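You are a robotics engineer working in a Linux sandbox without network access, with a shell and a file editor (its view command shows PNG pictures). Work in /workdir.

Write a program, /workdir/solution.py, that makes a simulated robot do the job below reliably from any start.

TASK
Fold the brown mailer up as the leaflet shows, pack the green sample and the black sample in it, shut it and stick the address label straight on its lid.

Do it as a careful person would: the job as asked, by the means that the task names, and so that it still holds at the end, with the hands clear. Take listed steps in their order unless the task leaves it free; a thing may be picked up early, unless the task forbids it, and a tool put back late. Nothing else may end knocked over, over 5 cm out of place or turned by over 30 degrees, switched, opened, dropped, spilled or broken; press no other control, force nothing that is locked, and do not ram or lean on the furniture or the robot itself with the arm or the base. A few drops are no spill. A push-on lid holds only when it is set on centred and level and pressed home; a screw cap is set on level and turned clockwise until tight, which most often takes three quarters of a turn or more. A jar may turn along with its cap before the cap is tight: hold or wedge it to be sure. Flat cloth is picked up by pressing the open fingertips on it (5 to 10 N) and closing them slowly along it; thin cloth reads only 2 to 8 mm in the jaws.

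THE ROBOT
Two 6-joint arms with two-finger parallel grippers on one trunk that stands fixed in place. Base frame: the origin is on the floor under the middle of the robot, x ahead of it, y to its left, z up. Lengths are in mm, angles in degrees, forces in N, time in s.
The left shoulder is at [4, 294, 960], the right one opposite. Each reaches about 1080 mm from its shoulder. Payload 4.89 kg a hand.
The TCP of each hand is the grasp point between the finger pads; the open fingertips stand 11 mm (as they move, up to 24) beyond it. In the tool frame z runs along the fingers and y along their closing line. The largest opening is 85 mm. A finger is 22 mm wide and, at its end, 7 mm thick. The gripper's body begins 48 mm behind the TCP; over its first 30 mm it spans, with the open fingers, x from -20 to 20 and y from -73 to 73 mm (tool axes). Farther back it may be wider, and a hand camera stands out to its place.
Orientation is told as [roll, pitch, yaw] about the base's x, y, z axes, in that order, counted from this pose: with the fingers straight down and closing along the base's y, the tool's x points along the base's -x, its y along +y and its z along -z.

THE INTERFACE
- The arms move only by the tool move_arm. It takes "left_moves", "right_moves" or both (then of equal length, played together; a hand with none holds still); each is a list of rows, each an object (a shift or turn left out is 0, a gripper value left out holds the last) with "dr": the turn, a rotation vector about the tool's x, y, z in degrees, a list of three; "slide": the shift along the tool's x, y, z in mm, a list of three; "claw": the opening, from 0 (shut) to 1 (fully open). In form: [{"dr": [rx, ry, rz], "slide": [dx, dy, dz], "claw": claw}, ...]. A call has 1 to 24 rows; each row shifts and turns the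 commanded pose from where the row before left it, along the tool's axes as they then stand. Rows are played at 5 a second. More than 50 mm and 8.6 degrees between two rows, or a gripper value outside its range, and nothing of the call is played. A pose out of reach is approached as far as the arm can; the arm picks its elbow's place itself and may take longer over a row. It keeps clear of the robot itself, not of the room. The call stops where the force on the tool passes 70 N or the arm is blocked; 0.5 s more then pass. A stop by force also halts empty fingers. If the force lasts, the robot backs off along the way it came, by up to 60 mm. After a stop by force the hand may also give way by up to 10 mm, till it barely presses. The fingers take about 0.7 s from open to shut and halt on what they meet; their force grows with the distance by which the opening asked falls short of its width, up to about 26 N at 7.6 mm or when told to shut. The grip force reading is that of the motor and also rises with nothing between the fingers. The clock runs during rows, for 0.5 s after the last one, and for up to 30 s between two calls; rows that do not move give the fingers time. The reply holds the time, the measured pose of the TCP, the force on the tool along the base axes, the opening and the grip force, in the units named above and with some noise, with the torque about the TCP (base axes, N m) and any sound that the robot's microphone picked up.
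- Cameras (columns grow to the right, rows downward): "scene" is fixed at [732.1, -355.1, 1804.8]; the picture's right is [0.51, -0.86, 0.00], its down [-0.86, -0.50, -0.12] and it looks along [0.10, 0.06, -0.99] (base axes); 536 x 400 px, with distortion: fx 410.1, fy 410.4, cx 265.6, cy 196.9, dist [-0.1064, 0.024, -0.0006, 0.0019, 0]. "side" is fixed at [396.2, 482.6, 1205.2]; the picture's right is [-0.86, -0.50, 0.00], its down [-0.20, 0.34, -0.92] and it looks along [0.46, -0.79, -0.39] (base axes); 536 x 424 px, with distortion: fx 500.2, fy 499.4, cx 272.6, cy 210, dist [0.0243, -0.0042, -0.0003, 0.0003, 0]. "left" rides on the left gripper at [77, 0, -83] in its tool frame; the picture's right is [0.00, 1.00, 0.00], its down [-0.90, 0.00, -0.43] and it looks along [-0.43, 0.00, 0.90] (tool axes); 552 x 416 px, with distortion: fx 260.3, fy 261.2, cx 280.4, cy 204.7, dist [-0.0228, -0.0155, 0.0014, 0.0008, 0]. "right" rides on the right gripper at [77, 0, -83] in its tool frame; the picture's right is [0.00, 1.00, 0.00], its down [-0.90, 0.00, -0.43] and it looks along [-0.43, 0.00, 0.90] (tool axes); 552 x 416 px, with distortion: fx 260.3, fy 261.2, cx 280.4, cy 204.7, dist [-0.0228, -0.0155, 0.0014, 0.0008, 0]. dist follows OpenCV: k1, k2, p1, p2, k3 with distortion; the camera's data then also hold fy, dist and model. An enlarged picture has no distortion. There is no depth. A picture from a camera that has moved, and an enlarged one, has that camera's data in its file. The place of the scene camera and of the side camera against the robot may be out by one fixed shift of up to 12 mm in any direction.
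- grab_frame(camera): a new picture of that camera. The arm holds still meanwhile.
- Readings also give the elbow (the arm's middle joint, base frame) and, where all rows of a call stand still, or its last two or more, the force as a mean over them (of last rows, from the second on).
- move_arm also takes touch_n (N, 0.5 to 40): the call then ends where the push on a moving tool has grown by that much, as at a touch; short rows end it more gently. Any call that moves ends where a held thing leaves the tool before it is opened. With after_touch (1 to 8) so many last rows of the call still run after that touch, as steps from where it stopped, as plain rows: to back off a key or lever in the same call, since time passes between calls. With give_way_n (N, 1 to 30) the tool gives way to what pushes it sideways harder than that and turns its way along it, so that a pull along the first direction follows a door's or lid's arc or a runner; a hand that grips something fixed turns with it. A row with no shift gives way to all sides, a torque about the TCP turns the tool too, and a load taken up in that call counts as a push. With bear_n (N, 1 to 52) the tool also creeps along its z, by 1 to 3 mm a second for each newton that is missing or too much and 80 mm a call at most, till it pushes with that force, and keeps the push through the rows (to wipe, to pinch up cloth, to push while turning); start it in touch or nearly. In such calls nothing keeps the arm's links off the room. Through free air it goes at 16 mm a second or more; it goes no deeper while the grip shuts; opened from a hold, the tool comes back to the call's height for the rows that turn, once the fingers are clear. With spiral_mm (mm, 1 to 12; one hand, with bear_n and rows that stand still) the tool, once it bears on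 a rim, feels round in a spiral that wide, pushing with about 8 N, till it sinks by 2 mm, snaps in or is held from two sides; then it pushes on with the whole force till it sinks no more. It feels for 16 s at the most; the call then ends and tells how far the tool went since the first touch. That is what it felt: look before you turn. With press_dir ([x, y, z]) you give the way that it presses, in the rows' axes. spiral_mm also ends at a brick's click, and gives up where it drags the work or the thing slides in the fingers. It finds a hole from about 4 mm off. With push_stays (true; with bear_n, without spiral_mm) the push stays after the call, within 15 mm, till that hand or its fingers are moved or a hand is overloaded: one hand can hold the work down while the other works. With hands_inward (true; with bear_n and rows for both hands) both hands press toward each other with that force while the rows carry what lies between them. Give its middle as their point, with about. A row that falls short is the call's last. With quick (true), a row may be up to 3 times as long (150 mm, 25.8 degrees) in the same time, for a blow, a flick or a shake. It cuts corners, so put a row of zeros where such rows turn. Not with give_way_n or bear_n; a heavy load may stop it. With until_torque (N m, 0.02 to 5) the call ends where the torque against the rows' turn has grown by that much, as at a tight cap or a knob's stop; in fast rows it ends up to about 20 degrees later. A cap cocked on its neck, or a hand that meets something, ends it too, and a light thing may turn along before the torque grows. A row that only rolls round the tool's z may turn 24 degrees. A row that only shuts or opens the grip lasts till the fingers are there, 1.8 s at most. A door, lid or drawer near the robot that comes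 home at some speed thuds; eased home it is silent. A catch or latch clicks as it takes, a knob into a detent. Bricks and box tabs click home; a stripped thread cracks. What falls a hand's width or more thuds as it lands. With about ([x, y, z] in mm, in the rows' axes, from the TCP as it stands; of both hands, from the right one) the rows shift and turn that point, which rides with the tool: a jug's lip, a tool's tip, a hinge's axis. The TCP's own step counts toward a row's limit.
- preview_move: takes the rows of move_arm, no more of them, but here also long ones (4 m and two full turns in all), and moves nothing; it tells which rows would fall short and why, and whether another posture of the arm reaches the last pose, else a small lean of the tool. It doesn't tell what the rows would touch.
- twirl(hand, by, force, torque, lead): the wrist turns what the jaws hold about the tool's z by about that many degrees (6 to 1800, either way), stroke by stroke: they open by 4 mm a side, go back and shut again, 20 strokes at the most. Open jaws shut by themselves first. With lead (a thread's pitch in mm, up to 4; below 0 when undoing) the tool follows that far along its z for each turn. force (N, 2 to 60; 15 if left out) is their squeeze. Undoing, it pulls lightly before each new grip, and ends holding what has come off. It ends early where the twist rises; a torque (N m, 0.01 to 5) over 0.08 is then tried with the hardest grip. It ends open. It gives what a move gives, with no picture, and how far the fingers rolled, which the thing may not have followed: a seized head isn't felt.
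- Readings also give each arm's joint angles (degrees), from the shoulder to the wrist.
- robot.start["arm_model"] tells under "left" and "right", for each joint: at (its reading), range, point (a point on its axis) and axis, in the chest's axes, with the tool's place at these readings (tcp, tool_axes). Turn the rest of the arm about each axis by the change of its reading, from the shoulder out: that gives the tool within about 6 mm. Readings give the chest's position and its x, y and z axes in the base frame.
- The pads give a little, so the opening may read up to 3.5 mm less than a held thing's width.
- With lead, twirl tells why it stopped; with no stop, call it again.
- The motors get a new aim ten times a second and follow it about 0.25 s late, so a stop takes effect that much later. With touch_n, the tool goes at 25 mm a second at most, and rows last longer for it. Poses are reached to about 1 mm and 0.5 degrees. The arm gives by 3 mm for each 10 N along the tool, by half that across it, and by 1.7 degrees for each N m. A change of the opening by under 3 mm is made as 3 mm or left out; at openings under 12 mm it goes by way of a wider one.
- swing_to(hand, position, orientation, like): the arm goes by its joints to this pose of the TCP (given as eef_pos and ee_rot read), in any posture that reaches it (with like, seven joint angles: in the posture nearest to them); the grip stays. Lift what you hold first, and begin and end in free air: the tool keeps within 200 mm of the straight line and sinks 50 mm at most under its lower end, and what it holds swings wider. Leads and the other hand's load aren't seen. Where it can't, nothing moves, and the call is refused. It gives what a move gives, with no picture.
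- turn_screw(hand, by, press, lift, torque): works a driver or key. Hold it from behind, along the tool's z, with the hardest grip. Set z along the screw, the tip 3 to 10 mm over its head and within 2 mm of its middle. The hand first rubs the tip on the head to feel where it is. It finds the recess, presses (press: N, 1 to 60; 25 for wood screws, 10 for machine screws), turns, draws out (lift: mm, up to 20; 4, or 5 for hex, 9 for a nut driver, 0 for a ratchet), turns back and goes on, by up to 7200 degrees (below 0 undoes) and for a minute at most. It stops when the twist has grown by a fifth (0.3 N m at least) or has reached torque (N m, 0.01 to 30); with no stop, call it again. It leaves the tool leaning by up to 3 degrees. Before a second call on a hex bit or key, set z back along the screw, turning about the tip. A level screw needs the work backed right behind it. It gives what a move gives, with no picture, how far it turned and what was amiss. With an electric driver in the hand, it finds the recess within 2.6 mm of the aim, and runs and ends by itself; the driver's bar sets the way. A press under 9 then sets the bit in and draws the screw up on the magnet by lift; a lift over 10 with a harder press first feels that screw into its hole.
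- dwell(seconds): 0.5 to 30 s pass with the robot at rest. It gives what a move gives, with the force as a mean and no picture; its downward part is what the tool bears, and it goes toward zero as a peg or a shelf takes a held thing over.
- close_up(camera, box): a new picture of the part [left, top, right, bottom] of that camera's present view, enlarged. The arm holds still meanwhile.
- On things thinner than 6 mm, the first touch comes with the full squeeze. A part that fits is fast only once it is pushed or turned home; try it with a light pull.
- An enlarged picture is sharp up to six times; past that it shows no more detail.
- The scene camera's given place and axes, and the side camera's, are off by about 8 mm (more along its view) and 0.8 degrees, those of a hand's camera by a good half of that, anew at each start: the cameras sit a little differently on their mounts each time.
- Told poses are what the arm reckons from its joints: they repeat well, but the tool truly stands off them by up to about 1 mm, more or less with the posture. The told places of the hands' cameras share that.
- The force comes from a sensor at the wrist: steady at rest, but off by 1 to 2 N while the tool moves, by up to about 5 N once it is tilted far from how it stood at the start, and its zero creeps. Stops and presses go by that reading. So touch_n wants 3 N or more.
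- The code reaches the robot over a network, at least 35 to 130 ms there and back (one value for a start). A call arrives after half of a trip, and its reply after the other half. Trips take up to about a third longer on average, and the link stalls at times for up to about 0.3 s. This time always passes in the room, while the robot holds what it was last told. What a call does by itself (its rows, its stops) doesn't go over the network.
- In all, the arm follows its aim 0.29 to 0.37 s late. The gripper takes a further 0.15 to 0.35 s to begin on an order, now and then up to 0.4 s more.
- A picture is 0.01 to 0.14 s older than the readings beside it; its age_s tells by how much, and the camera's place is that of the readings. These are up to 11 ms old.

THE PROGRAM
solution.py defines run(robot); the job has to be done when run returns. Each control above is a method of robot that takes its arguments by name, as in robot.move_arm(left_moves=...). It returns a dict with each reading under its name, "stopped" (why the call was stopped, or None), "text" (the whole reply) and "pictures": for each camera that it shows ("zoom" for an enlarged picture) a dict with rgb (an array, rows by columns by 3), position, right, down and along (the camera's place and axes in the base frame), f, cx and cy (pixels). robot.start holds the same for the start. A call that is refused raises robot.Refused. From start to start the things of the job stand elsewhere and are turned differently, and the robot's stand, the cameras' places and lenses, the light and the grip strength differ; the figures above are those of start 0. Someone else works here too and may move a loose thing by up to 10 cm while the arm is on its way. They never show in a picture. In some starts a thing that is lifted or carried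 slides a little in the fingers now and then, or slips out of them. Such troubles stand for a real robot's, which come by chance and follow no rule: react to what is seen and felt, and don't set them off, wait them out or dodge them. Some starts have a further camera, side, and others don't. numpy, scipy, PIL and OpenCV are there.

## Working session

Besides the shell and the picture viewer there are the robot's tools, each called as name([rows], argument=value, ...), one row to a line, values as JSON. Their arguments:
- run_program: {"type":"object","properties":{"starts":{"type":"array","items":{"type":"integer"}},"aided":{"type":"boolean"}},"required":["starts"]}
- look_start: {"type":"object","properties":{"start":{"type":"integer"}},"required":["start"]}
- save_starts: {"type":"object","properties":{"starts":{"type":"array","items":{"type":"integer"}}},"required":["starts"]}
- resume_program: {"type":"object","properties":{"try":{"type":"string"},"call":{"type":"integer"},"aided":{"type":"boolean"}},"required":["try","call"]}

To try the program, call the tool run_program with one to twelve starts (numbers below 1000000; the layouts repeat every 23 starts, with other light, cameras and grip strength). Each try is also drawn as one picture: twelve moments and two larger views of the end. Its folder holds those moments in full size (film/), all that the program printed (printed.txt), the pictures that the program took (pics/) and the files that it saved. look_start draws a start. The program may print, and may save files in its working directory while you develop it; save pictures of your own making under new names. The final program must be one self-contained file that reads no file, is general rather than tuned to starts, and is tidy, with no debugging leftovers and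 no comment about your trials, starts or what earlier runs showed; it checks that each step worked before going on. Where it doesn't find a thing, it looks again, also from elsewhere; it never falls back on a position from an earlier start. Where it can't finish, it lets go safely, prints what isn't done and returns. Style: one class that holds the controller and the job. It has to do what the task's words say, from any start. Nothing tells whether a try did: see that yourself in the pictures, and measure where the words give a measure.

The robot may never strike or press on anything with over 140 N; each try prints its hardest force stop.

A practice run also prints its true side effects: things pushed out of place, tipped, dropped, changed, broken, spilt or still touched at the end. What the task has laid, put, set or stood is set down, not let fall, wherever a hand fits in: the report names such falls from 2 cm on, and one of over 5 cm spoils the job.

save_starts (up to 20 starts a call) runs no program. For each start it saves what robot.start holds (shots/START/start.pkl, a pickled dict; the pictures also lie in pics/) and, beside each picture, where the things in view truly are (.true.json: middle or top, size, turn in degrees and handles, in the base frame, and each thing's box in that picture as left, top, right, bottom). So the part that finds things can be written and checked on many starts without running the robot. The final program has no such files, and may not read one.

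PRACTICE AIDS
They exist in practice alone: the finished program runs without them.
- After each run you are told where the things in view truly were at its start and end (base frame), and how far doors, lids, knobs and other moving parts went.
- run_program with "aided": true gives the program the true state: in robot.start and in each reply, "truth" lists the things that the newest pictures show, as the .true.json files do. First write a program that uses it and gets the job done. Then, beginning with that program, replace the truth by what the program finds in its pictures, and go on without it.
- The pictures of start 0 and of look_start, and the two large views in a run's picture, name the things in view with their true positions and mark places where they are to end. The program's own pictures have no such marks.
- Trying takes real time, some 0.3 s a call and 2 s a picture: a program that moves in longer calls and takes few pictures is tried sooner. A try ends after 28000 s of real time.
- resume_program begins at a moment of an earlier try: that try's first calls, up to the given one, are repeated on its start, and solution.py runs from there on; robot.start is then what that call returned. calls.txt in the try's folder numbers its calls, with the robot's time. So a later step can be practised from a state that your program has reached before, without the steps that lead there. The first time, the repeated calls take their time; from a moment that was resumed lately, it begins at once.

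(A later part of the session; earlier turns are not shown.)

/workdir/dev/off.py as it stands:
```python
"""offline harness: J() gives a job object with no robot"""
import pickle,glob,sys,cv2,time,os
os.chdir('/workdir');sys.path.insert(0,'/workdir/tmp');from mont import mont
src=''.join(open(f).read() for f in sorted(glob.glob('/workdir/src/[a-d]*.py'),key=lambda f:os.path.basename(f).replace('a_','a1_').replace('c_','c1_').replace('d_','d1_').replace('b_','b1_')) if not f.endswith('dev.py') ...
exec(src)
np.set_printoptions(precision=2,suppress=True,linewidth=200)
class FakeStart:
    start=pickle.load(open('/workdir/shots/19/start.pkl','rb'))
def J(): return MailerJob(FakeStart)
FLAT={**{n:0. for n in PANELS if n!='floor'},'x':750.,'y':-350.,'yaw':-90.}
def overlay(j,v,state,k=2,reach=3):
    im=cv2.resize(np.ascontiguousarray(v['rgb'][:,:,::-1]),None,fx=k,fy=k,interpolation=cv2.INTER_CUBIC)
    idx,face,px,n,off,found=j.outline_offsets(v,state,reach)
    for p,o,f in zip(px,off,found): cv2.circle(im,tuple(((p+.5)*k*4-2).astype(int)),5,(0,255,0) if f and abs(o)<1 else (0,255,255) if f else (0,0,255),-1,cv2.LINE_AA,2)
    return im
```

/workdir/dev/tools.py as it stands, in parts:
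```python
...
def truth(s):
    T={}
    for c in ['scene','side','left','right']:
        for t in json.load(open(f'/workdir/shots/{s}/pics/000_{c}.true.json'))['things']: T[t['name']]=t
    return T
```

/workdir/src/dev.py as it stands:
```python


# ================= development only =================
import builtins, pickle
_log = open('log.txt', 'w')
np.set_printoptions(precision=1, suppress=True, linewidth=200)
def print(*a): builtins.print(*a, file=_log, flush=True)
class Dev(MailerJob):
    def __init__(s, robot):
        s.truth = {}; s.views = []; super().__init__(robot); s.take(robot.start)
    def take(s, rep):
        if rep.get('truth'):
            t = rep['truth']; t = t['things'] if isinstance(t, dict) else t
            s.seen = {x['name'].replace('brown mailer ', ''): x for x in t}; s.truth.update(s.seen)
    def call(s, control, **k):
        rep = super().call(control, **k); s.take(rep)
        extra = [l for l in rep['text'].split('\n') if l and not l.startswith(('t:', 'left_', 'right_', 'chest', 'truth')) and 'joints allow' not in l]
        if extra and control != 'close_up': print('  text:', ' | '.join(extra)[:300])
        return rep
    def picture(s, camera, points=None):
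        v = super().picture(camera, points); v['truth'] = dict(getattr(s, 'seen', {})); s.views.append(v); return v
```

```bash
cd /workdir; cat dev/geo.py dev/kin.py dev/tools.py dev/L.sh tmp/mont.py; ls runs | tr '\n' ' '; ls runs/040_start27 runs/039_start19 | head -80
```

```text
"""offline geometry: mailer panels + grippers, distances and drawing (mailer frame, z=0 table)"""
import numpy as np, cv2
from scipy.spatial import ConvexHull
from scipy.spatial.transform import Rotation as Rot
np.set_printoptions(precision=1,suppress=True,linewidth=200)
def rot(axis,deg):
    a=np.array({'x':[1,0,0],'y':[0,1,0],'z':[0,0,1]}[axis] if isinstance(axis,str) else axis,float)
    return Rot.from_rotvec(a/np.linalg.norm(a)*np.radians(deg)).as_matrix()
def unit(v): v=np.array(v,float);return v/np.linalg.norm(v)
def tool(z,x):
    z=unit(z);x=np.array(x,float);x=unit(x-z*(x@z));return np.stack([x,np.cross(z,x),z],1)
def tip_len(o):
    s=(o/2-5.7)/57.5
    return 11+57.5*(np.sqrt(1-s*s)-0.768)
def rectp(u0,u1,v0,v1): return [(u0,v0),(u1,v0),(u1,v1),(u0,v1)]
P={'B':(None,None,None,rectp(-83.3,83.3,-41.5,41.5)),
 'F':('B',(0,-41.5),(-1,0),rectp(-80,80,-100.6,-41.5)),
 'K':('B',(0,41.5),(1,0),rectp(-80,80,41.5,100.6)),
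 'L':('K',(0,100.6),(1,0),rectp(-73,73,100.6,180.1)),
 'T':('L',(0,180.1),(1,0),[(-69,180.1),(69,180.1),(69,220),(57,232),(-57,232),(-69,220)])}
for s,n in((1,'r'),(-1,'l')):
    m=lambda L:[(s*u,v) for u,v in L]
    P['Ef'+n]=('F',(s*79.9,0),(0,-s),m([(79.9,-45),(118.5,-45),(118.5,-84),(95,-99),(79.9,-99)]))
    P['Ek'+n]=('K',(s*79.9,0),(0,-s),m([(79.9,45),(118.5,45),(118.5,84),(95,99),(79.9,99)]))
    P['W'+n]=('L',(s*72,0),(0,-s),m([(72,104),(92,108),(110,120),(123,138),(123,158),(72,175)]))
    P['O'+n]=('B',(s*83.3,0),(0,-s),m(rectp(83.3,142.4,-43.3,43.3)))
    P['P'+n]=('O'+n,(s*142.4,0),(0,-s),m(rectp(142.4,149.1,-41,41)))
    P['I'+n]=('P'+n,(s*149.1,0),(0,-s),m([(149.1,-39.5),(208.5,-36.3),(208.5,36.3),(149.1,39.5)]))
def frames(A):
    F={}
    for k,(par,pt,ax,poly) in P.items():
        if par is None: F[k]=(np.eye(3),np.zeros(3));continue
        R,t=F[par];Q=rot([ax[0],ax[1],0],A.get(k,0));p=np.array([pt[0],pt[1],1.45])
        F[k]=(R@Q,t+R@(p-Q@p))
    return F
_S={}
def samples(k):
    if k not in _S:
        poly=np.array(P[k][3],np.float32);pts=[]
        for a,b in zip(poly,np.roll(poly,-1,0)): pts+=list(np.linspace(a,b,int(np.linalg.norm(b-a)/1.5)+2))
        lo,hi=poly.min(0),poly.max(0)
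        pts+=[(x,y) for x in np.arange(lo[0],hi[0],2.5) for y in np.arange(lo[1],hi[1],2.5) if cv2.pointPolygonTest(poly,(float(x),float(y)),False)>0]
        _S[k]=np.c_[np.array(pts),np.full(len(pts),1.45)]
    return _S[k]
def prism(yz,x): return np.array([(sx*x,y,z) for y,z in yz for sx in(-1,1)],float)
def gripper(w):
    L=tip_len(w);h=w/2;G={}
    for s,n in((1,'+'),(-1,'-')):
        m=lambda Q:[(s*y,z) for y,z in Q]
        G['pad'+n]=prism(m([(h,L),(h+7.5,L),(h+7.5,L-37.5),(h,L-37.5)]),11)
        G['fol'+n]=prism(m([(h+7.5,L-20),(h+31,L-45),(h+31,L-57),(h+2,L-45),(h+2,L-37.5)]),14)
        G['lnk'+n]=prism(m([(h+3,L-42),(h+31,L-57),(max(57,h+28),-66),(40,-95),(7,-95),(7,-76)]),20)
    a=np.arange(12)*np.pi/6
    G['body']=np.array([(44*np.cos(t),44*np.sin(t),z) for t in a for z in(-76,-240)])
    G['cam']=np.array([(x,y,z) for x in(40,93) for y in(-16,16) for z in(-70,-100)],float)
    return G
def placed(tip,R,w):
    p=np.array(tip,float)-R[:,2]*tip_len(w)
    return {k:v@R.T+p for k,v in gripper(w).items()}
def dist(V,X):
    e=ConvexHull(V).equations
    return (X@e[:,:3].T+e[:,3]).max(1).min()
def dense(V):
    H=ConvexHull(V);t=np.linspace(0,1,12)[:,None]
    return np.concatenate([V[a]*(1-t)+V[b]*t for s in H.simplices for a,b in((s[0],s[1]),(s[1],s[2]),(s[0],s[2]))])
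def check(A,hands,lim=6,table=True):
    F=frames(A);out=[];Gs=[placed(*h) for h in hands]
    X={k:samples(k)@F[k][0].T+F[k][1] for k in P}
    for i,G in enumerate(Gs):
        for g,V in G.items():
            for k in P:
                d=dist(V,X[k])-1.45
                if d<lim: out.append('%d%s-%s:%.1f'%(i,g,k,d))
            if table and V[:,2].min()<lim and not g.startswith('pad'): out.append('%d%s-table:%.1f'%(i,g,V[:,2].min()))
    if len(Gs)==2:
        D={k:dense(v) for k,v in Gs[1].items()}
        out.append('hh %.0f %s %s'%min((dist(V,D[k]),g,k) for g,V in Gs[0].items() for k in D))
    return ' '.join(out)
def draw(A,hands,az=-60,el=25,sc=1.0,size=420,c=(0,20,70)):
    F=frames(A);R=tool(-np.array([np.cos(np.radians(el))*np.cos(np.radians(az)),np.cos(np.radians(el))*np.sin(np.radians(az)),np.sin(np.radians(el))]),[-np.sin(np.radians(az)),np.cos(np.radians(az)),0])
    img=np.full((size,size,3),235,np.uint8);zb=np.full((size,size),1e9);tris=[]
    for k in P:
        V=np.array([(u,v,z) for u,v in P[k][3] for z in(0,2.9)])@F[k][0].T+F[k][1];tris.append((V,(90,150,200)))
    for h,col in zip(hands,((110,110,110),(170,120,90))):
        tris+=[(V,col) for V in placed(*h).values()]
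    Y,X=np.mgrid[:size,:size]
    for V,col in tris:
        Q=(V-c)@R*sc+[size/2,size/2,0];H=ConvexHull(Q)
        for s,e in zip(H.simplices,H.equations):
            if e[2]>-1e-3: continue
            m=np.zeros((size,size),np.uint8);cv2.fillConvexPoly(m,np.round(Q[s,:2]*16).astype(np.int32),1,shift=4)
            ii=np.nonzero(m);z=np.clip(-(e[0]*ii[1]+e[1]*ii[0]+e[3])/e[2],Q[s,2].min(),Q[s,2].max());ok=z<zb[ii];ii=(ii[0][ok],ii[1][ok])
            zb[ii]=z[ok];img[ii]=np.array(col)*(0.7+0.45*(e[:3]@unit([-.4,-.7,-.6])))
    return img
import os;os.chdir('/tmp')
exec(open('/workdir/dev/base.py').read());print=builtins.print
d=pickle.load(open('/workdir/shots/19/start.pkl','rb'))
A={h:Arm(d['arm_model'][h],np.array(d['chest position'])) for h in('left','right')}
X_,Y_,Z_=np.eye(3)
def t(h,tip,R,name='',L=24):
    a=A[h];p=np.array(tip)-L*R[:,2];q=a.at.copy();p0,R0=a.fk(q)[:2]
    rv=Rot.from_matrix(R0.T@R).as_rotvec()
    for k in np.linspace(0,1,12): q,e=a.ik(p0+(p-p0)*k,R0@Rot.from_rotvec(rv*k).as_matrix(),q)
    P=a.fk(q)[2]
    print(name,h,q,'err %.0f'%e,'OUT' if ((q<a.lim[:,0])|(q>a.lim[:,1])).any() else '','w1',P[3].round(),'w2',P[4].round())
import cv2,numpy as np,pickle,json,sys
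sys.path.insert(0,'/workdir/tmp')
from mont import mont
def proj(p,X):
    d=np.atleast_2d(X)-p['position'];c=np.stack([d@p['right'],d@p['down'],d@p['along']],1)
    x=c[:,0]/c[:,2];y=c[:,1]/c[:,2];k1,k2,p1,p2,k3=p.get('dist',np.zeros(5));r=x*x+y*y
    g=1+k1*r+k2*r*r+k3*r**3
    xd=x*g+2*p1*x*y+p2*(r+2*x*x);yd=y*g+p1*(r+2*y*y)+2*p2*x*y
    return np.stack([p['f']*xd+p['cx'],p.get('fy',p['f'])*yd+p['cy']],1)
def rect(p,o,a,b,n,m):
    I,J=np.meshgrid(np.arange(n),np.arange(m),indexing='ij')
    X=np.array(o,float)+I[...,None]*np.array(a,float)+J[...,None]*np.array(b,float)
    uv=proj(p,X.reshape(-1,3)).reshape(n,m,2).astype(np.float32)
    return cv2.remap(np.ascontiguousarray(p['rgb'][:,:,::-1]),uv[...,0],uv[...,1],cv2.INTER_LINEAR)
def truth(s):
    T={}
    for c in ['scene','side','left','right']:
        for t in json.load(open(f'/workdir/shots/{s}/pics/000_{c}.true.json'))['things']: T[t['name']]=t
    return T
#!/bin/bash
cd /workdir; d=$(ls -d runs/* | tail -1); echo $d; cat $d/log.txt; tail -1 $d/calls.txt; date +%T
import cv2,numpy as np,sys
def mont(files,out,cols=3,scale=1.0,labels=None):
    import os
    files=[f for f in files if os.path.exists(f)]
    ims=[]
    for i,f in enumerate(files):
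        im=cv2.imread(f) if isinstance(f,str) else f
        if scale!=1: im=cv2.resize(im,None,fx=scale,fy=scale,interpolation=cv2.INTER_CUBIC if scale>1 else cv2.INTER_AREA)
        im=im.copy()
        lab=labels[i] if labels else (f.split('/')[-1] if isinstance(f,str) else '')
        cv2.putText(im,lab,(4,16),cv2.FONT_HERSHEY_SIMPLEX,0.5,(0,255,255),1)
        ims.append(im)
    h=max(i.shape[0] for i in ims);w=max(i.shape[1] for i in ims)
    rows=(len(ims)+cols-1)//cols
    M=np.zeros((rows*h,cols*w,3),np.uint8)
    for k,im in enumerate(ims):
        r,c=divmod(k,cols);M[r*h:r*h+im.shape[0],c*w:c*w+im.shape[1]]=im
    cv2.imwrite(out,M)
if __name__=='__main__':
    mont(sys.argv[4:],sys.argv[1],int(sys.argv[2]),float(sys.argv[3]))
003_start4 004_start5 005_start11 006_start11 007_start11 008_start11 009_start11 010_start19 011_start19 012_start19 013_start19 014_start19 015_start19 016_start19 017_start19 018_start19 019_start19 020_start19 021_start19 022_start19 023_start19 024_start19 025_start19 026_start19 027_start19 028_start19 029_start19 030_start19 031_start19 032_start19 033_start19 034_start19 035_start19 036_start19 037_start19 038_start19 039_start19 040_start27 040_start33 040_start36 040_start41 runs/039_start19:
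calls.txt
film
film.png
h_a.pkl
h_a.png
h_open.pkl
h_open.png
i_04.pkl
i_04.png
i_12.pkl
i_12.png
j_end.pkl
j_end.png
j_fin.pkl
j_fin.png
k.pkl
k.png
log.txt
pics
printed.txt
solution.py

runs/040_start27:
calls.txt
film
film.png
log.txt
pics
printed.txt
solution.py
views.pkl
```

View /workdir/start0/pics/000_scene.png

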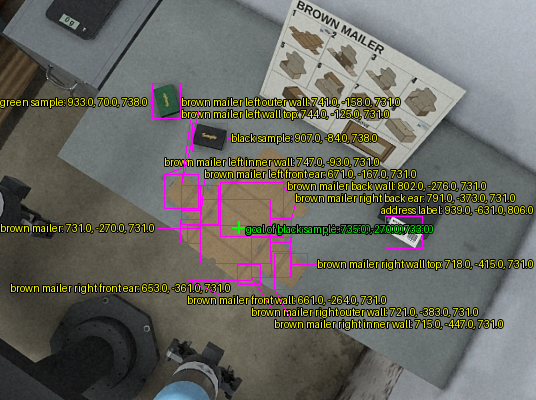

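```bash
cd /workdir; cat > dev/t2.py <<'E'
exec(open('/workdir/dev/off.py').read())
ims=[]
for d in sorted(glob.glob('runs/040*')):
    V=pickle.load(open(d+'/views.pkl','rb'))
    print([v['rgb'].shape for v in V],[round(v['f']) for v in V])
    ims+=[V[0]['rgb'][:,:,::-1],V[2]['rgb'][:,:,::-1],V[3]['rgb'][:,:,::-1]]
h=max(i.shape[0] for i in ims);w=max(i.shape[1] for i in ims)
M=np.zeros((4*h,3*w,3),np.uint8)
for k,im in enumerate(ims): M[k//3*h:k//3*h+im.shape[0],k%3*w:k%3*w+im.shape[1]]=im
cv2.imwrite('tmp/a.png',cv2.resize(M,None,fx=.8,fy=.8,interpolation=cv2.INTER_AREA))
E
rm -f tmp/a.png; python3 dev/t2.py
```

```text
[(396, 536, 3), (396, 536, 3), (417, 552, 3), (417, 552, 3), (417, 552, 3), (417, 552, 3), (417, 552, 3)] [494, 902, 220, 220, 220, 220, 220]
[(396, 536, 3), (396, 536, 3), (417, 552, 3), (417, 552, 3), (417, 552, 3), (417, 552, 3), (417, 552, 3)] [525, 938, 220, 220, 220, 220, 220]
[(396, 536, 3), (396, 536, 3), (417, 552, 3), (417, 552, 3), (417, 552, 3), (417, 552, 3), (417, 552, 3)] [483, 981, 220, 220, 220, 220, 220]
[(396, 536, 3), (396, 536, 3), (417, 552, 3), (417, 552, 3), (417, 552, 3), (417, 552, 3), (417, 552, 3)] [493, 915, 220, 220, 220, 220, 220]
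```

View /workdir/tmp/a.png

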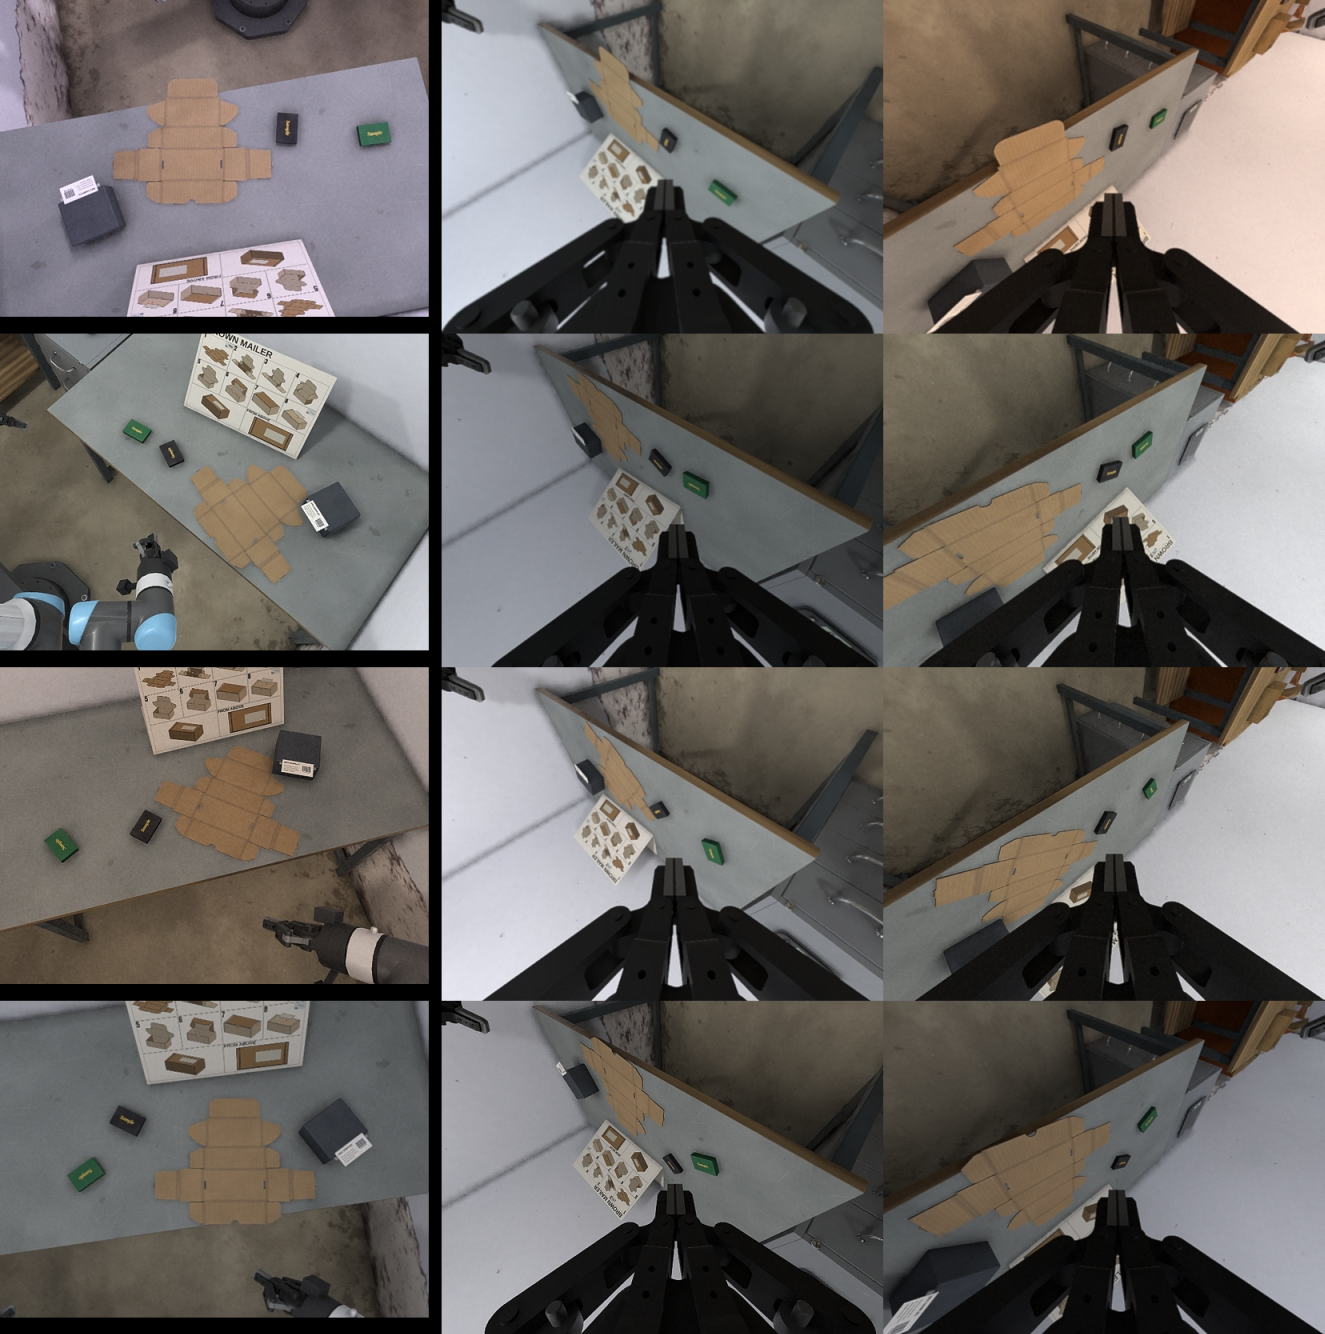

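```bash
cd /workdir; cat > dev/lay.py <<'E'
exec(open('/workdir/dev/tools.py').read())
for s in range(23):
    T=truth(s)
    f=lambda n:'%4d %4d %4d'%(T[n]['centre'][0],T[n]['centre'][1],T[n]['yaw']) if n in T else '   -    -    -'
    print('%2d'%s,'|'.join(f(n) for n in('brown mailer','green sample','black sample','address label','label feeder')),'|',[ (k[:7],[round(c) for c in v['centre']]) for k,v in T.items() if 'leafl' in k or 'instr' in k][:1])
print([k for k in T if 'mailer' not in k])
E
python3 dev/lay.py; cat runs/010_start19/log.txt | head -30; cat runs/015_start19/log.txt | head -70
```

```text
 0  731 -270  -95| 933   70   49| 907  -84  -73| 939 -631  -89|   -    -    - | []
 1  774 -383   65| 696   44  -57| 935 -135 -139| 852 -631  -58|   -    -    - | []
 2  756 -356  138| 716  -15  151| 745 -147  175| 672 -696  -67|   -    -    - | []
 3  736 -434  -88| 653 -154   96| 792 -169    9| 792 -656 -122|   -    -    - | []
 4  830 -401   80| 839   83   87| 783 -138  -15| 849 -677  -78|   -    -    - | []
 5  706 -347  -92| 873  -79   87| 730  -11  -19| 797 -633 -121|   -    -    - | []
 6  763 -319    1| 685  -26    8| 801    6  -56| 827 -690  -67|   -    -    - | []
 7  767 -244   94| 772   64 -127| 960   65   86| 754 -678 -103|   -    -    - | []
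 8  717 -356  -85| 701  -55   19| 822  -68   64| 788 -587  -75|   -    -    - | []
 9  760 -276 -106| 929 -112   70| 705    8   11| 812 -618  -74| 873 -601  -74 | []
10  718 -495 -103| 739  -46  -80| 752 -189   66| 855 -661 -113|   -    -    - | []
11  754 -308  -82| 649 -127   98| 887  -84  -21| 742 -653  -73| 803 -635  -73 | []
12  759 -317 -124| 871  -80 -157| 719  -83  -22| 854 -602 -127|   -    -    - | []
13  807 -414 -128| 829   34   30| 827 -195  -42| 869 -633 -115|   -    -    - | []
14  769 -366 -118| 835   38  161| 781 -118  -36| 848 -677  -72| 908 -658  -72 | []
15  723 -459 -101| 676 -246    6| 705  -75  -22| 760 -758  -73|   -    -    - | []
16  683 -422 -100| 686  -98  -13| 819 -140  154| 773 -638  -88|   -    -    - | []
17  738 -375 -111| 809 -106  -87| 692  -13   30| 836 -619 -122|   -    -    - | []
18  692 -381  -98| 773   -3  119| 900 -126 -124| 728 -676  -61| 784 -646  -61 | []
19  732 -298   67| 799   75    1| 932   37  160| 809 -570  -59|   -    -    - | []
20  719 -304 -103| 843   79 -107| 900 -104 -148| 788 -671  -68| 847 -647  -68 | []
21  757 -318  -72| 891  -32   10| 960 -127  152| 886 -549 -112|   -    -    - | []
22  757 -310 -113| 784   19  168| 886  -68  -62| 666 -687 -110| 725 -709 -110 | []
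['green sample', 'black sample', 'address label', 'label feeder']
 mailer [732.0, -298.0, 731.0] 67.0 0 {} 16
down t 5.4 right [ 658.8 -471.8  741.9] err [ 0.3 -0.7 -0.1] F [-0.2  0.2  0.1] M [-40. -10.  10.] o 85.3
forked t 7.8 right [ 658.1 -472.   744.9] err [-0.4 -0.9 -0.2] F [-0.3 -0.2  0.2] M [ 40. -40. -10.] o 77.1
 mailer [733.0, -298.0, 732.0] 67.0 0 {} 16
wedged t 9.4 right [ 661.4 -464.2  744.8] err [-0.3 -0.5  0.1] F [0.  0.  0.5] M [-40. -60.   0.] o 77.1
 mailer [733.0, -298.0, 732.0] 67.0 0 {} 16
moved t 12.5 right [ 700.  -350.7  744.8] err [ 0.  -0.7  0.1] F [-0.3 -1.2  2.3] M [ -10. -130.  -40.] o 77.7
(700, -170, 90) mailer [711.0, -186.0, 732.0] 86.0 0 {} 16
moved t 13.8 right [ 681.6 -350.7  744.9] err [-0.4 -0.7  0.2] F [ 0.4  0.1 -0.7] M [  0.  30. -40.] o 77.7
(682, -170, 90) mailer [693.0, -186.0, 732.0] 86.0 0 {} 16
released mailer [693.0, -186.0, 732.0] 86.0 0 {} 16
hold t 21.3 left [717.1 -43.8 753.1] err [ 0.6 -0.2  9. ] F [-7.2  2.7 18.7] M [-210.  -10.  190.] o 0.0
under t 26.3 right [ 401.3 -167.2  807.4] err [-181.1  -39.1  188.2] F [ 0.3 -0.1  2.8] M [-10. 400.  10.] o 0.0
 mailer [694.0, -186.0, 732.0] 85.0 0 {'RWTt': 1.0} 16
 t 28.7 right [ 439.2 -170.1  905.1] err [-143.2  -42.   180.9] F [ 0.1 -0.3  2.5] M [ 10. 350.  10.] o 0.0
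 mailer [694.0, -186.0, 732.0] 85.0 0 {'RWTt': 1.0} 16
45 t 31.6 right [ 463.6 -171.3  932.8] err [-131.5  -42.3  174.4] F [-0.2 -0.2  2.7] M [ 10. 340.   0.] o 0.0
 mailer [694.0, -187.0, 732.0] 85.0 0 {'RWTt': 1.0} 16
90 t 34.5 right [ 510.  -174.3  951.6] err [-121.6  -42.7  158.6] F [-0.2  0.1  0.5] M [-20. -10.  10.] o 0.0
 mailer [694.0, -187.0, 732.0] 85.0 0 {'RWTt': 1.0} 16
135 t 37.4 right [ 551.3 -177.6  932.2] err [-124.9  -42.9  142.4] F [-0.6  0.1 -1.1] M [-10. -10.  20.] o 0.0
 mailer [694.0, -187.0, 732.0] 85.0 0 {'RWTt': 1.0} 16
168 t 40.4 right [ 555.  -178.1  905.1] err [-134.7  -42.5  138.4] F [-0.4  0.6 -1.5] M [-50.  30.  40.] o 0.0
 mailer [694.0, -187.0, 732.0] 85.0 0 {'RWTt': 1.0} 16
 mailer [694.0, -187.0, 732.0] 85.0 0 {'RWTt': 1.0} 16
free mailer [694.0, -187.0, 732.0] 85.0 0 {'RWTt': 1.0} 16
done mailer [693.0, -186.0, 732.0] 86.0 0 {'RWTt': 1.0} 16
 mailer [693.0, -186.0, 732.0] 86.0 0 {} 16
hold t 25.0 right [ 695.5 -330.8  753.7] err [ 2.5 -1.9 13.4] F [-2.7  2.5 32.8] M [-30. 260. 110.] o 0.0
135 t 38.5 left [ 664.7 -234.1  788.5] err [0.2 0.  1.5] F [-2.9  1.8  1.9] M [-90. -10.   0.] o 0.0
 mailer [696.0, -186.0, 732.0] 85.0 0 {'BW': 132.3, 'LBE': -0.7, 'LFE': 1.4, 'LWTt': 2.8, 'L': 0.8, 'TF': 1.4} 16
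140 t 39.8 left [ 667.1 -234.2  786.4] err [-0.3  0.1  2.4] F [-3.   2.2  3.7] M [-40.   0.  10.] o 0.0
 mailer [696.0, -186.0, 732.0] 85.0 0 {'BW': 136.1, 'LBE': -2.0, 'LFE': 1.4, 'LWTt': 2.8, 'L': 0.8, 'RBE': -1.7, 'TF': 1.4} 16
144 t 41.1 left [ 668.7 -234.4  784.8] err [-0.8  0.1  3.3] F [-4.   2.1  5. ] M [-90. -20.  10.] o 0.0
 mailer [696.0, -186.0, 732.0] 85.0 0 {'BW': 138.7, 'LBE': -5.1, 'LFE': 1.4, 'LWTt': 2.8, 'L': 0.8, 'RBE': -4.8, 'TF': 1.4} 16
148 t 42.4 left [ 670.3 -234.7  783. ] err [-1.1 -0.1  4.2] F [-5.4  2.7  8.1] M [-40. -40.   0.] o 0.0
 mailer [696.0, -186.0, 732.0] 85.0 0 {'BW': 141.4, 'LBE': -9.4, 'LFE': 1.4, 'LWTt': 2.8, 'L': 0.8, 'RBE': -9.4, 'TF': 1.4} 16
held mailer [696.0, -186.0, 732.0] 84.0 0 {'BW': 142.3, 'LBE': -12.6, 'LFE': 1.4, 'LWTt': 2.8, 'L': 0.8, 'RBE': -12.6, 'TF': 1.4} 16
free mailer [696.0, -186.0, 732.0] 84.0 0 {'BW': 83.3, 'LBE': -1.0, 'LFE': 1.4, 'LWTt': 2.8, 'L': 0.8, 'TF': 1.4} 16
done mailer [696.0, -186.0, 732.0] 84.0 0 {'BW': 83.2, 'LBE': -1.0, 'LFE': 1.4, 'LWTt': 1.3, 'L': 0.8, 'RBE': -1.0, 'TF': 1.4} 16
down t 62.2 right [ 676.5 -372.7  742.2] err [0.2 0.3 0.2] F [-0.5  0.   0. ] M [ 10. -60.  10.] o 85.3
forked t 64.0 right [ 676.9 -372.7  745.9] err [0.6 0.3 0.8] F [-0.4 -0.2  0.2] M [ 30. -40.  10.] o 77.1
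 mailer [696.0, -186.0, 731.0] 84.0 0 {'BW': 83.2, 'LBE': -1.0, 'LFE': 1.4, 'LWTt': 1.3, 'L': 0.8, 'TF': 1.4} 16
wedged t 65.5 right [ 677.2 -364.7  745.7] err [0.  0.3 1. ] F [-0.2  0.1 -0.2] M [-10. -20.  10.] o 77.1
 mailer [696.0, -186.0, 731.0] 84.0 0 {'BW': 83.1, 'LBE': -1.0, 'LFE': 1.4, 'LWTt': 1.1, 'L': 0.8, 'TF': 1.4} 16
moved t 68.6 right [ 809.  -276.4  744.9] err [-0.3  0.9  0.2] F [-0.1 -0.1 -0.3] M [-20. -10. -10.] o 77.7
(682, -150, 135) mailer [699.0, -143.0, 732.0] 129.0 0 {'BW': 80.7, 'LBE': -1.0, 'LFE': 1.4, 'L': 0.8, 'TF': 1.4} 16
moved t 71.6 right [ 861.2 -149.6  744.9] err [-0.8  0.4  0.2] F [-0.2 -0.3  0.5] M [50.  0. 20.] o 77.7
(682, -150, 180) mailer [689.0, -132.0, 732.0] 174.0 0 {'BW': 79.6, 'LBE': -1.0, 'LFE': 1.4, 'L': 0.8, 'RBE': -1.0, 'TF': 1.4} 16
moved t 74.5 right [806.6 -22.8 745.1] err [-0.7 -0.1  0.4] F [ 1.2 -0.9  1.9] M [ 50. 110.  20.] o 77.7
(680, -150, 225) mailer [670.0, -133.0, 732.0] -141.0 0 {'BW': 79.2, 'LBE': -1.0, 'LFE': 1.3, 'L': 0.8, 'RBE': -1.0, 'TF': 1.3} 16
moved t 77.6 right [662.2  29.2 745. ] err [-0.9  0.5  0.3] F [ 0.2  0.7 -0.1] M [-90.  40.  10.] o 77.7
(685, -150, 277) mailer [664.0, -147.0, 732.0] -90.0 0 {'BW': 77.8, 'LBE': -1.0, 'LFE': 1.3, 'L': 0.8, 'RBE': -1.0, 'TF': 1.3} 16
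released mailer [664.0, -147.0, 731.0] -90.0 0 {'BW': 77.8, 'LBE': -1.0, 'LFE': 1.3, 'L': 0.8, 'TF': 1.3} 16
hold t 91.5 right [ 676.5 -290.5  753.9] err [ 2.5 -0.6 13.6] F [ 0.6  2.1 34.2] M [ 80. 280. 140.] o 0.0
135 t 102.6 left [ 638.1 -197.2  788.8] err [-0.8 -0.2  1.8] F [-2.   0.7  3.3] M [ 10. -10.  30.] o 0.0
 mailer [665.0, -147.0, 732.0] -90.0 0 {'BW': 77.8, 'FW': 131.4, 'L': 0.7, 'RBE': -1.0, 'RWTt': 3.0, 'TF': 1.3} 16
140 t 103.9 left [ 640.3 -197.3  786. ] err [-1.5 -0.3  2. ] F [-3.1  0.3  3.9] M [ 30. -50.  20.] o 0.0
 mailer [665.0, -147.0, 732.0] -90.0 0 {'BW': 77.8, 'FW': 135.9, 'LFE': -1.4, 'L': 0.7, 'RBE': -1.0, 'RFE': -1.8, 'RWTt': 3.0, 'TF': 1.3} 16
144 t 105.2 left [ 642.3 -197.4  784.2] err [-1.6 -0.4  2.7] F [-3.9  0.9  6.1] M [ 40. -40.  20.] o 0.0
 mailer [665.0, -147.0, 732.0] -90.0 0 {'BW': 77.8, 'FW': 139.1, 'LFE': -4.9, 'L': 0.7, 'RBE': -1.0, 'RFE': -5.2, 'RWTt': 3.0, 'TF': 1.3} 16
148 t 106.5 left [ 643.8 -197.2  782.6] err [-2.  -0.2  3.8] F [-5.4  2.1  7.7] M [ -10. -120.   20.] o 0.0
 mailer [666.0, -147.0, 732.0] -90.0 0 {'BW': 77.8, 'FW': 141.6, 'LFE': -9.3, 'L': 0.7, 'RBE': -1.0, 'RFE': -9.3, 'RWTt': 3.0, 'TF': 1.3} 16
152 t 107.9 left [ 645.2 -197.3  780.8] err [-2.4 -0.3  4.8] F [-6.8  2.4  8.7] M [-10. -50.  20.] o 0.0
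 mailer [666.0, -147.0, 732.0] -90.0 0 {'BW': 77.8, 'FW': 144.2, 'LFE': -15.0, 'L': 0.7, 'RBE': -1.0, 'RFE': -15.0, 'RWTt': 2.9, 'TF': 1.3} 16
held mailer [666.0, -147.0, 732.0] -91.0 0 {'BW': 77.8, 'FW': 145.3, 'LFE': -19.5, 'L': 0.7, 'RBE': -1.0, 'RFE': -19.5, 'RWTt': 2.9, 'TF': 1.3} 16
free mailer [666.0, -147.0, 732.0] -91.0 0 {'BW': 77.8, 'FW': 86.1, 'LFE': -7.2, 'L': 0.7, 'RBE': -0.9, 'RFE': -7.2, 'RWTt': 2.9, 'TF': 1.3} 16
done mailer [666.0, -147.0, 731.0] -91.0 0 {'BW': 77.8, 'FW': 86.1, 'LFE': -7.2, 'L': 0.7, 'RBE': -0.9, 'RFE': -7.2, 'RWTt': 1.3, 'TF': 1.3} 16
hold t 129.3 left [ 654.3 -120.9  756.3] err [ 1.6 -0.9 12.8] F [ 1.1 -0.7 22.8] M [-170.  110.   50.] o 0.0
ear t 136.5 right [ 649.  -229.3  759.6] err [-0.5  0.7  0. ] F [1.9 0.5 0.4] M [-120.  140.   80.] o 0.0
 mailer [666.0, -147.0, 731.0] -91.0 0 {'BW': 77.8, 'FW': 83.0, 'LBE': -1.0, 'LFE': -7.2, 'RBE': -0.9, 'RFE': 141.2, 'RWTt': 1.3} 16
free mailer [666.0, -147.0, 731.0] -91.0 0 {'BW': 77.8, 'FW': 80.4, 'LBE': -1.0, 'LFE': -7.2, 'L': 0.7, 'RFE': 76.6, 'RWTt': 1.2} 16
ear t 147.0 right [ 677.5 -229.5  759.1] err [ 0.1  0.9 -0.4] F [ 0.4 -0.2  0.5] M [-140.  140.   80.] o 0.0
 mailer [666.0, -147.0, 731.0] -91.0 0 {'BW': 82.3, 'FW': 80.4, 'LBE': -1.0, 'LFE': -7.2, 'RBE': 137.2, 'RFE': 76.6, 'RWTt': 1.2} 16
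free mailer [666.0, -147.0, 731.0] -91.0 0 {'BW': 79.3, 'FW': 80.4, 'LBE': -1.0, 'LFE': -7.2, 'L': 0.7, 'RFE': 76.6, 'RWTt': 1.2} 16
ears done mailer [666.0, -147.0, 731.0] -91.0 0 {'LBE': -1.0, 'LFE': -7.2, 'RFE': 76.6, 'RWTt': 1.2} 16
hold t 161.8 right [ 653.8 -171.4  756.9] err [ 2.   0.4 13.4] F [-0.4 -1.  32.1] M [ 80. 480.  70.] o 0.0
ear t 170.2 left [651.5 -63.8 760.6] err [-0.9 -0.4  1. ] F [-1.   3.1  0.7] M [-210.  -80.  140.] o 0.0
 mailer [666.0, -147.0, 731.0] -91.0 0 {'BW': 79.2, 'FW': 80.8, 'LBE': -0.9, 'LFE': 136.9, 'RBE': 74.5, 'RFE': 65.4} 16
free mailer [666.0, -147.0, 731.0] -91.0 0 {'BW': 79.2, 'FW': 80.1, 'LFE': 75.7, 'L': 0.7, 'RBE': 74.5, 'RFE': 65.4} 16
ear t 179.8 left [679.1 -64.5 760.1] err [-1.2 -0.5  0.6] F [-2.   2.4  0.6] M [-170.  -80.  150.] o 0.0
 mailer [666.0, -147.0, 731.0] -91.0 0 {'BW': 83.3, 'FW': 80.1, 'LBE': 136.8, 'LFE': 75.7, 'RBE': 74.5, 'RFE': 65.4} 16
free mailer [666.0, -147.0, 731.0] -91.0 0 {'BW': 78.4, 'FW': 80.1, 'LFE': 75.7, 'L': 0.7, 'RBE': 74.5, 'RFE': 65.4} 16
ears done mailer [666.0, -147.0, 731.0] -91.0 0 {'LFE': 75.7, 'RBE': 74.5, 'RFE': 65.4, 'RWTt': 1.2} 16
```

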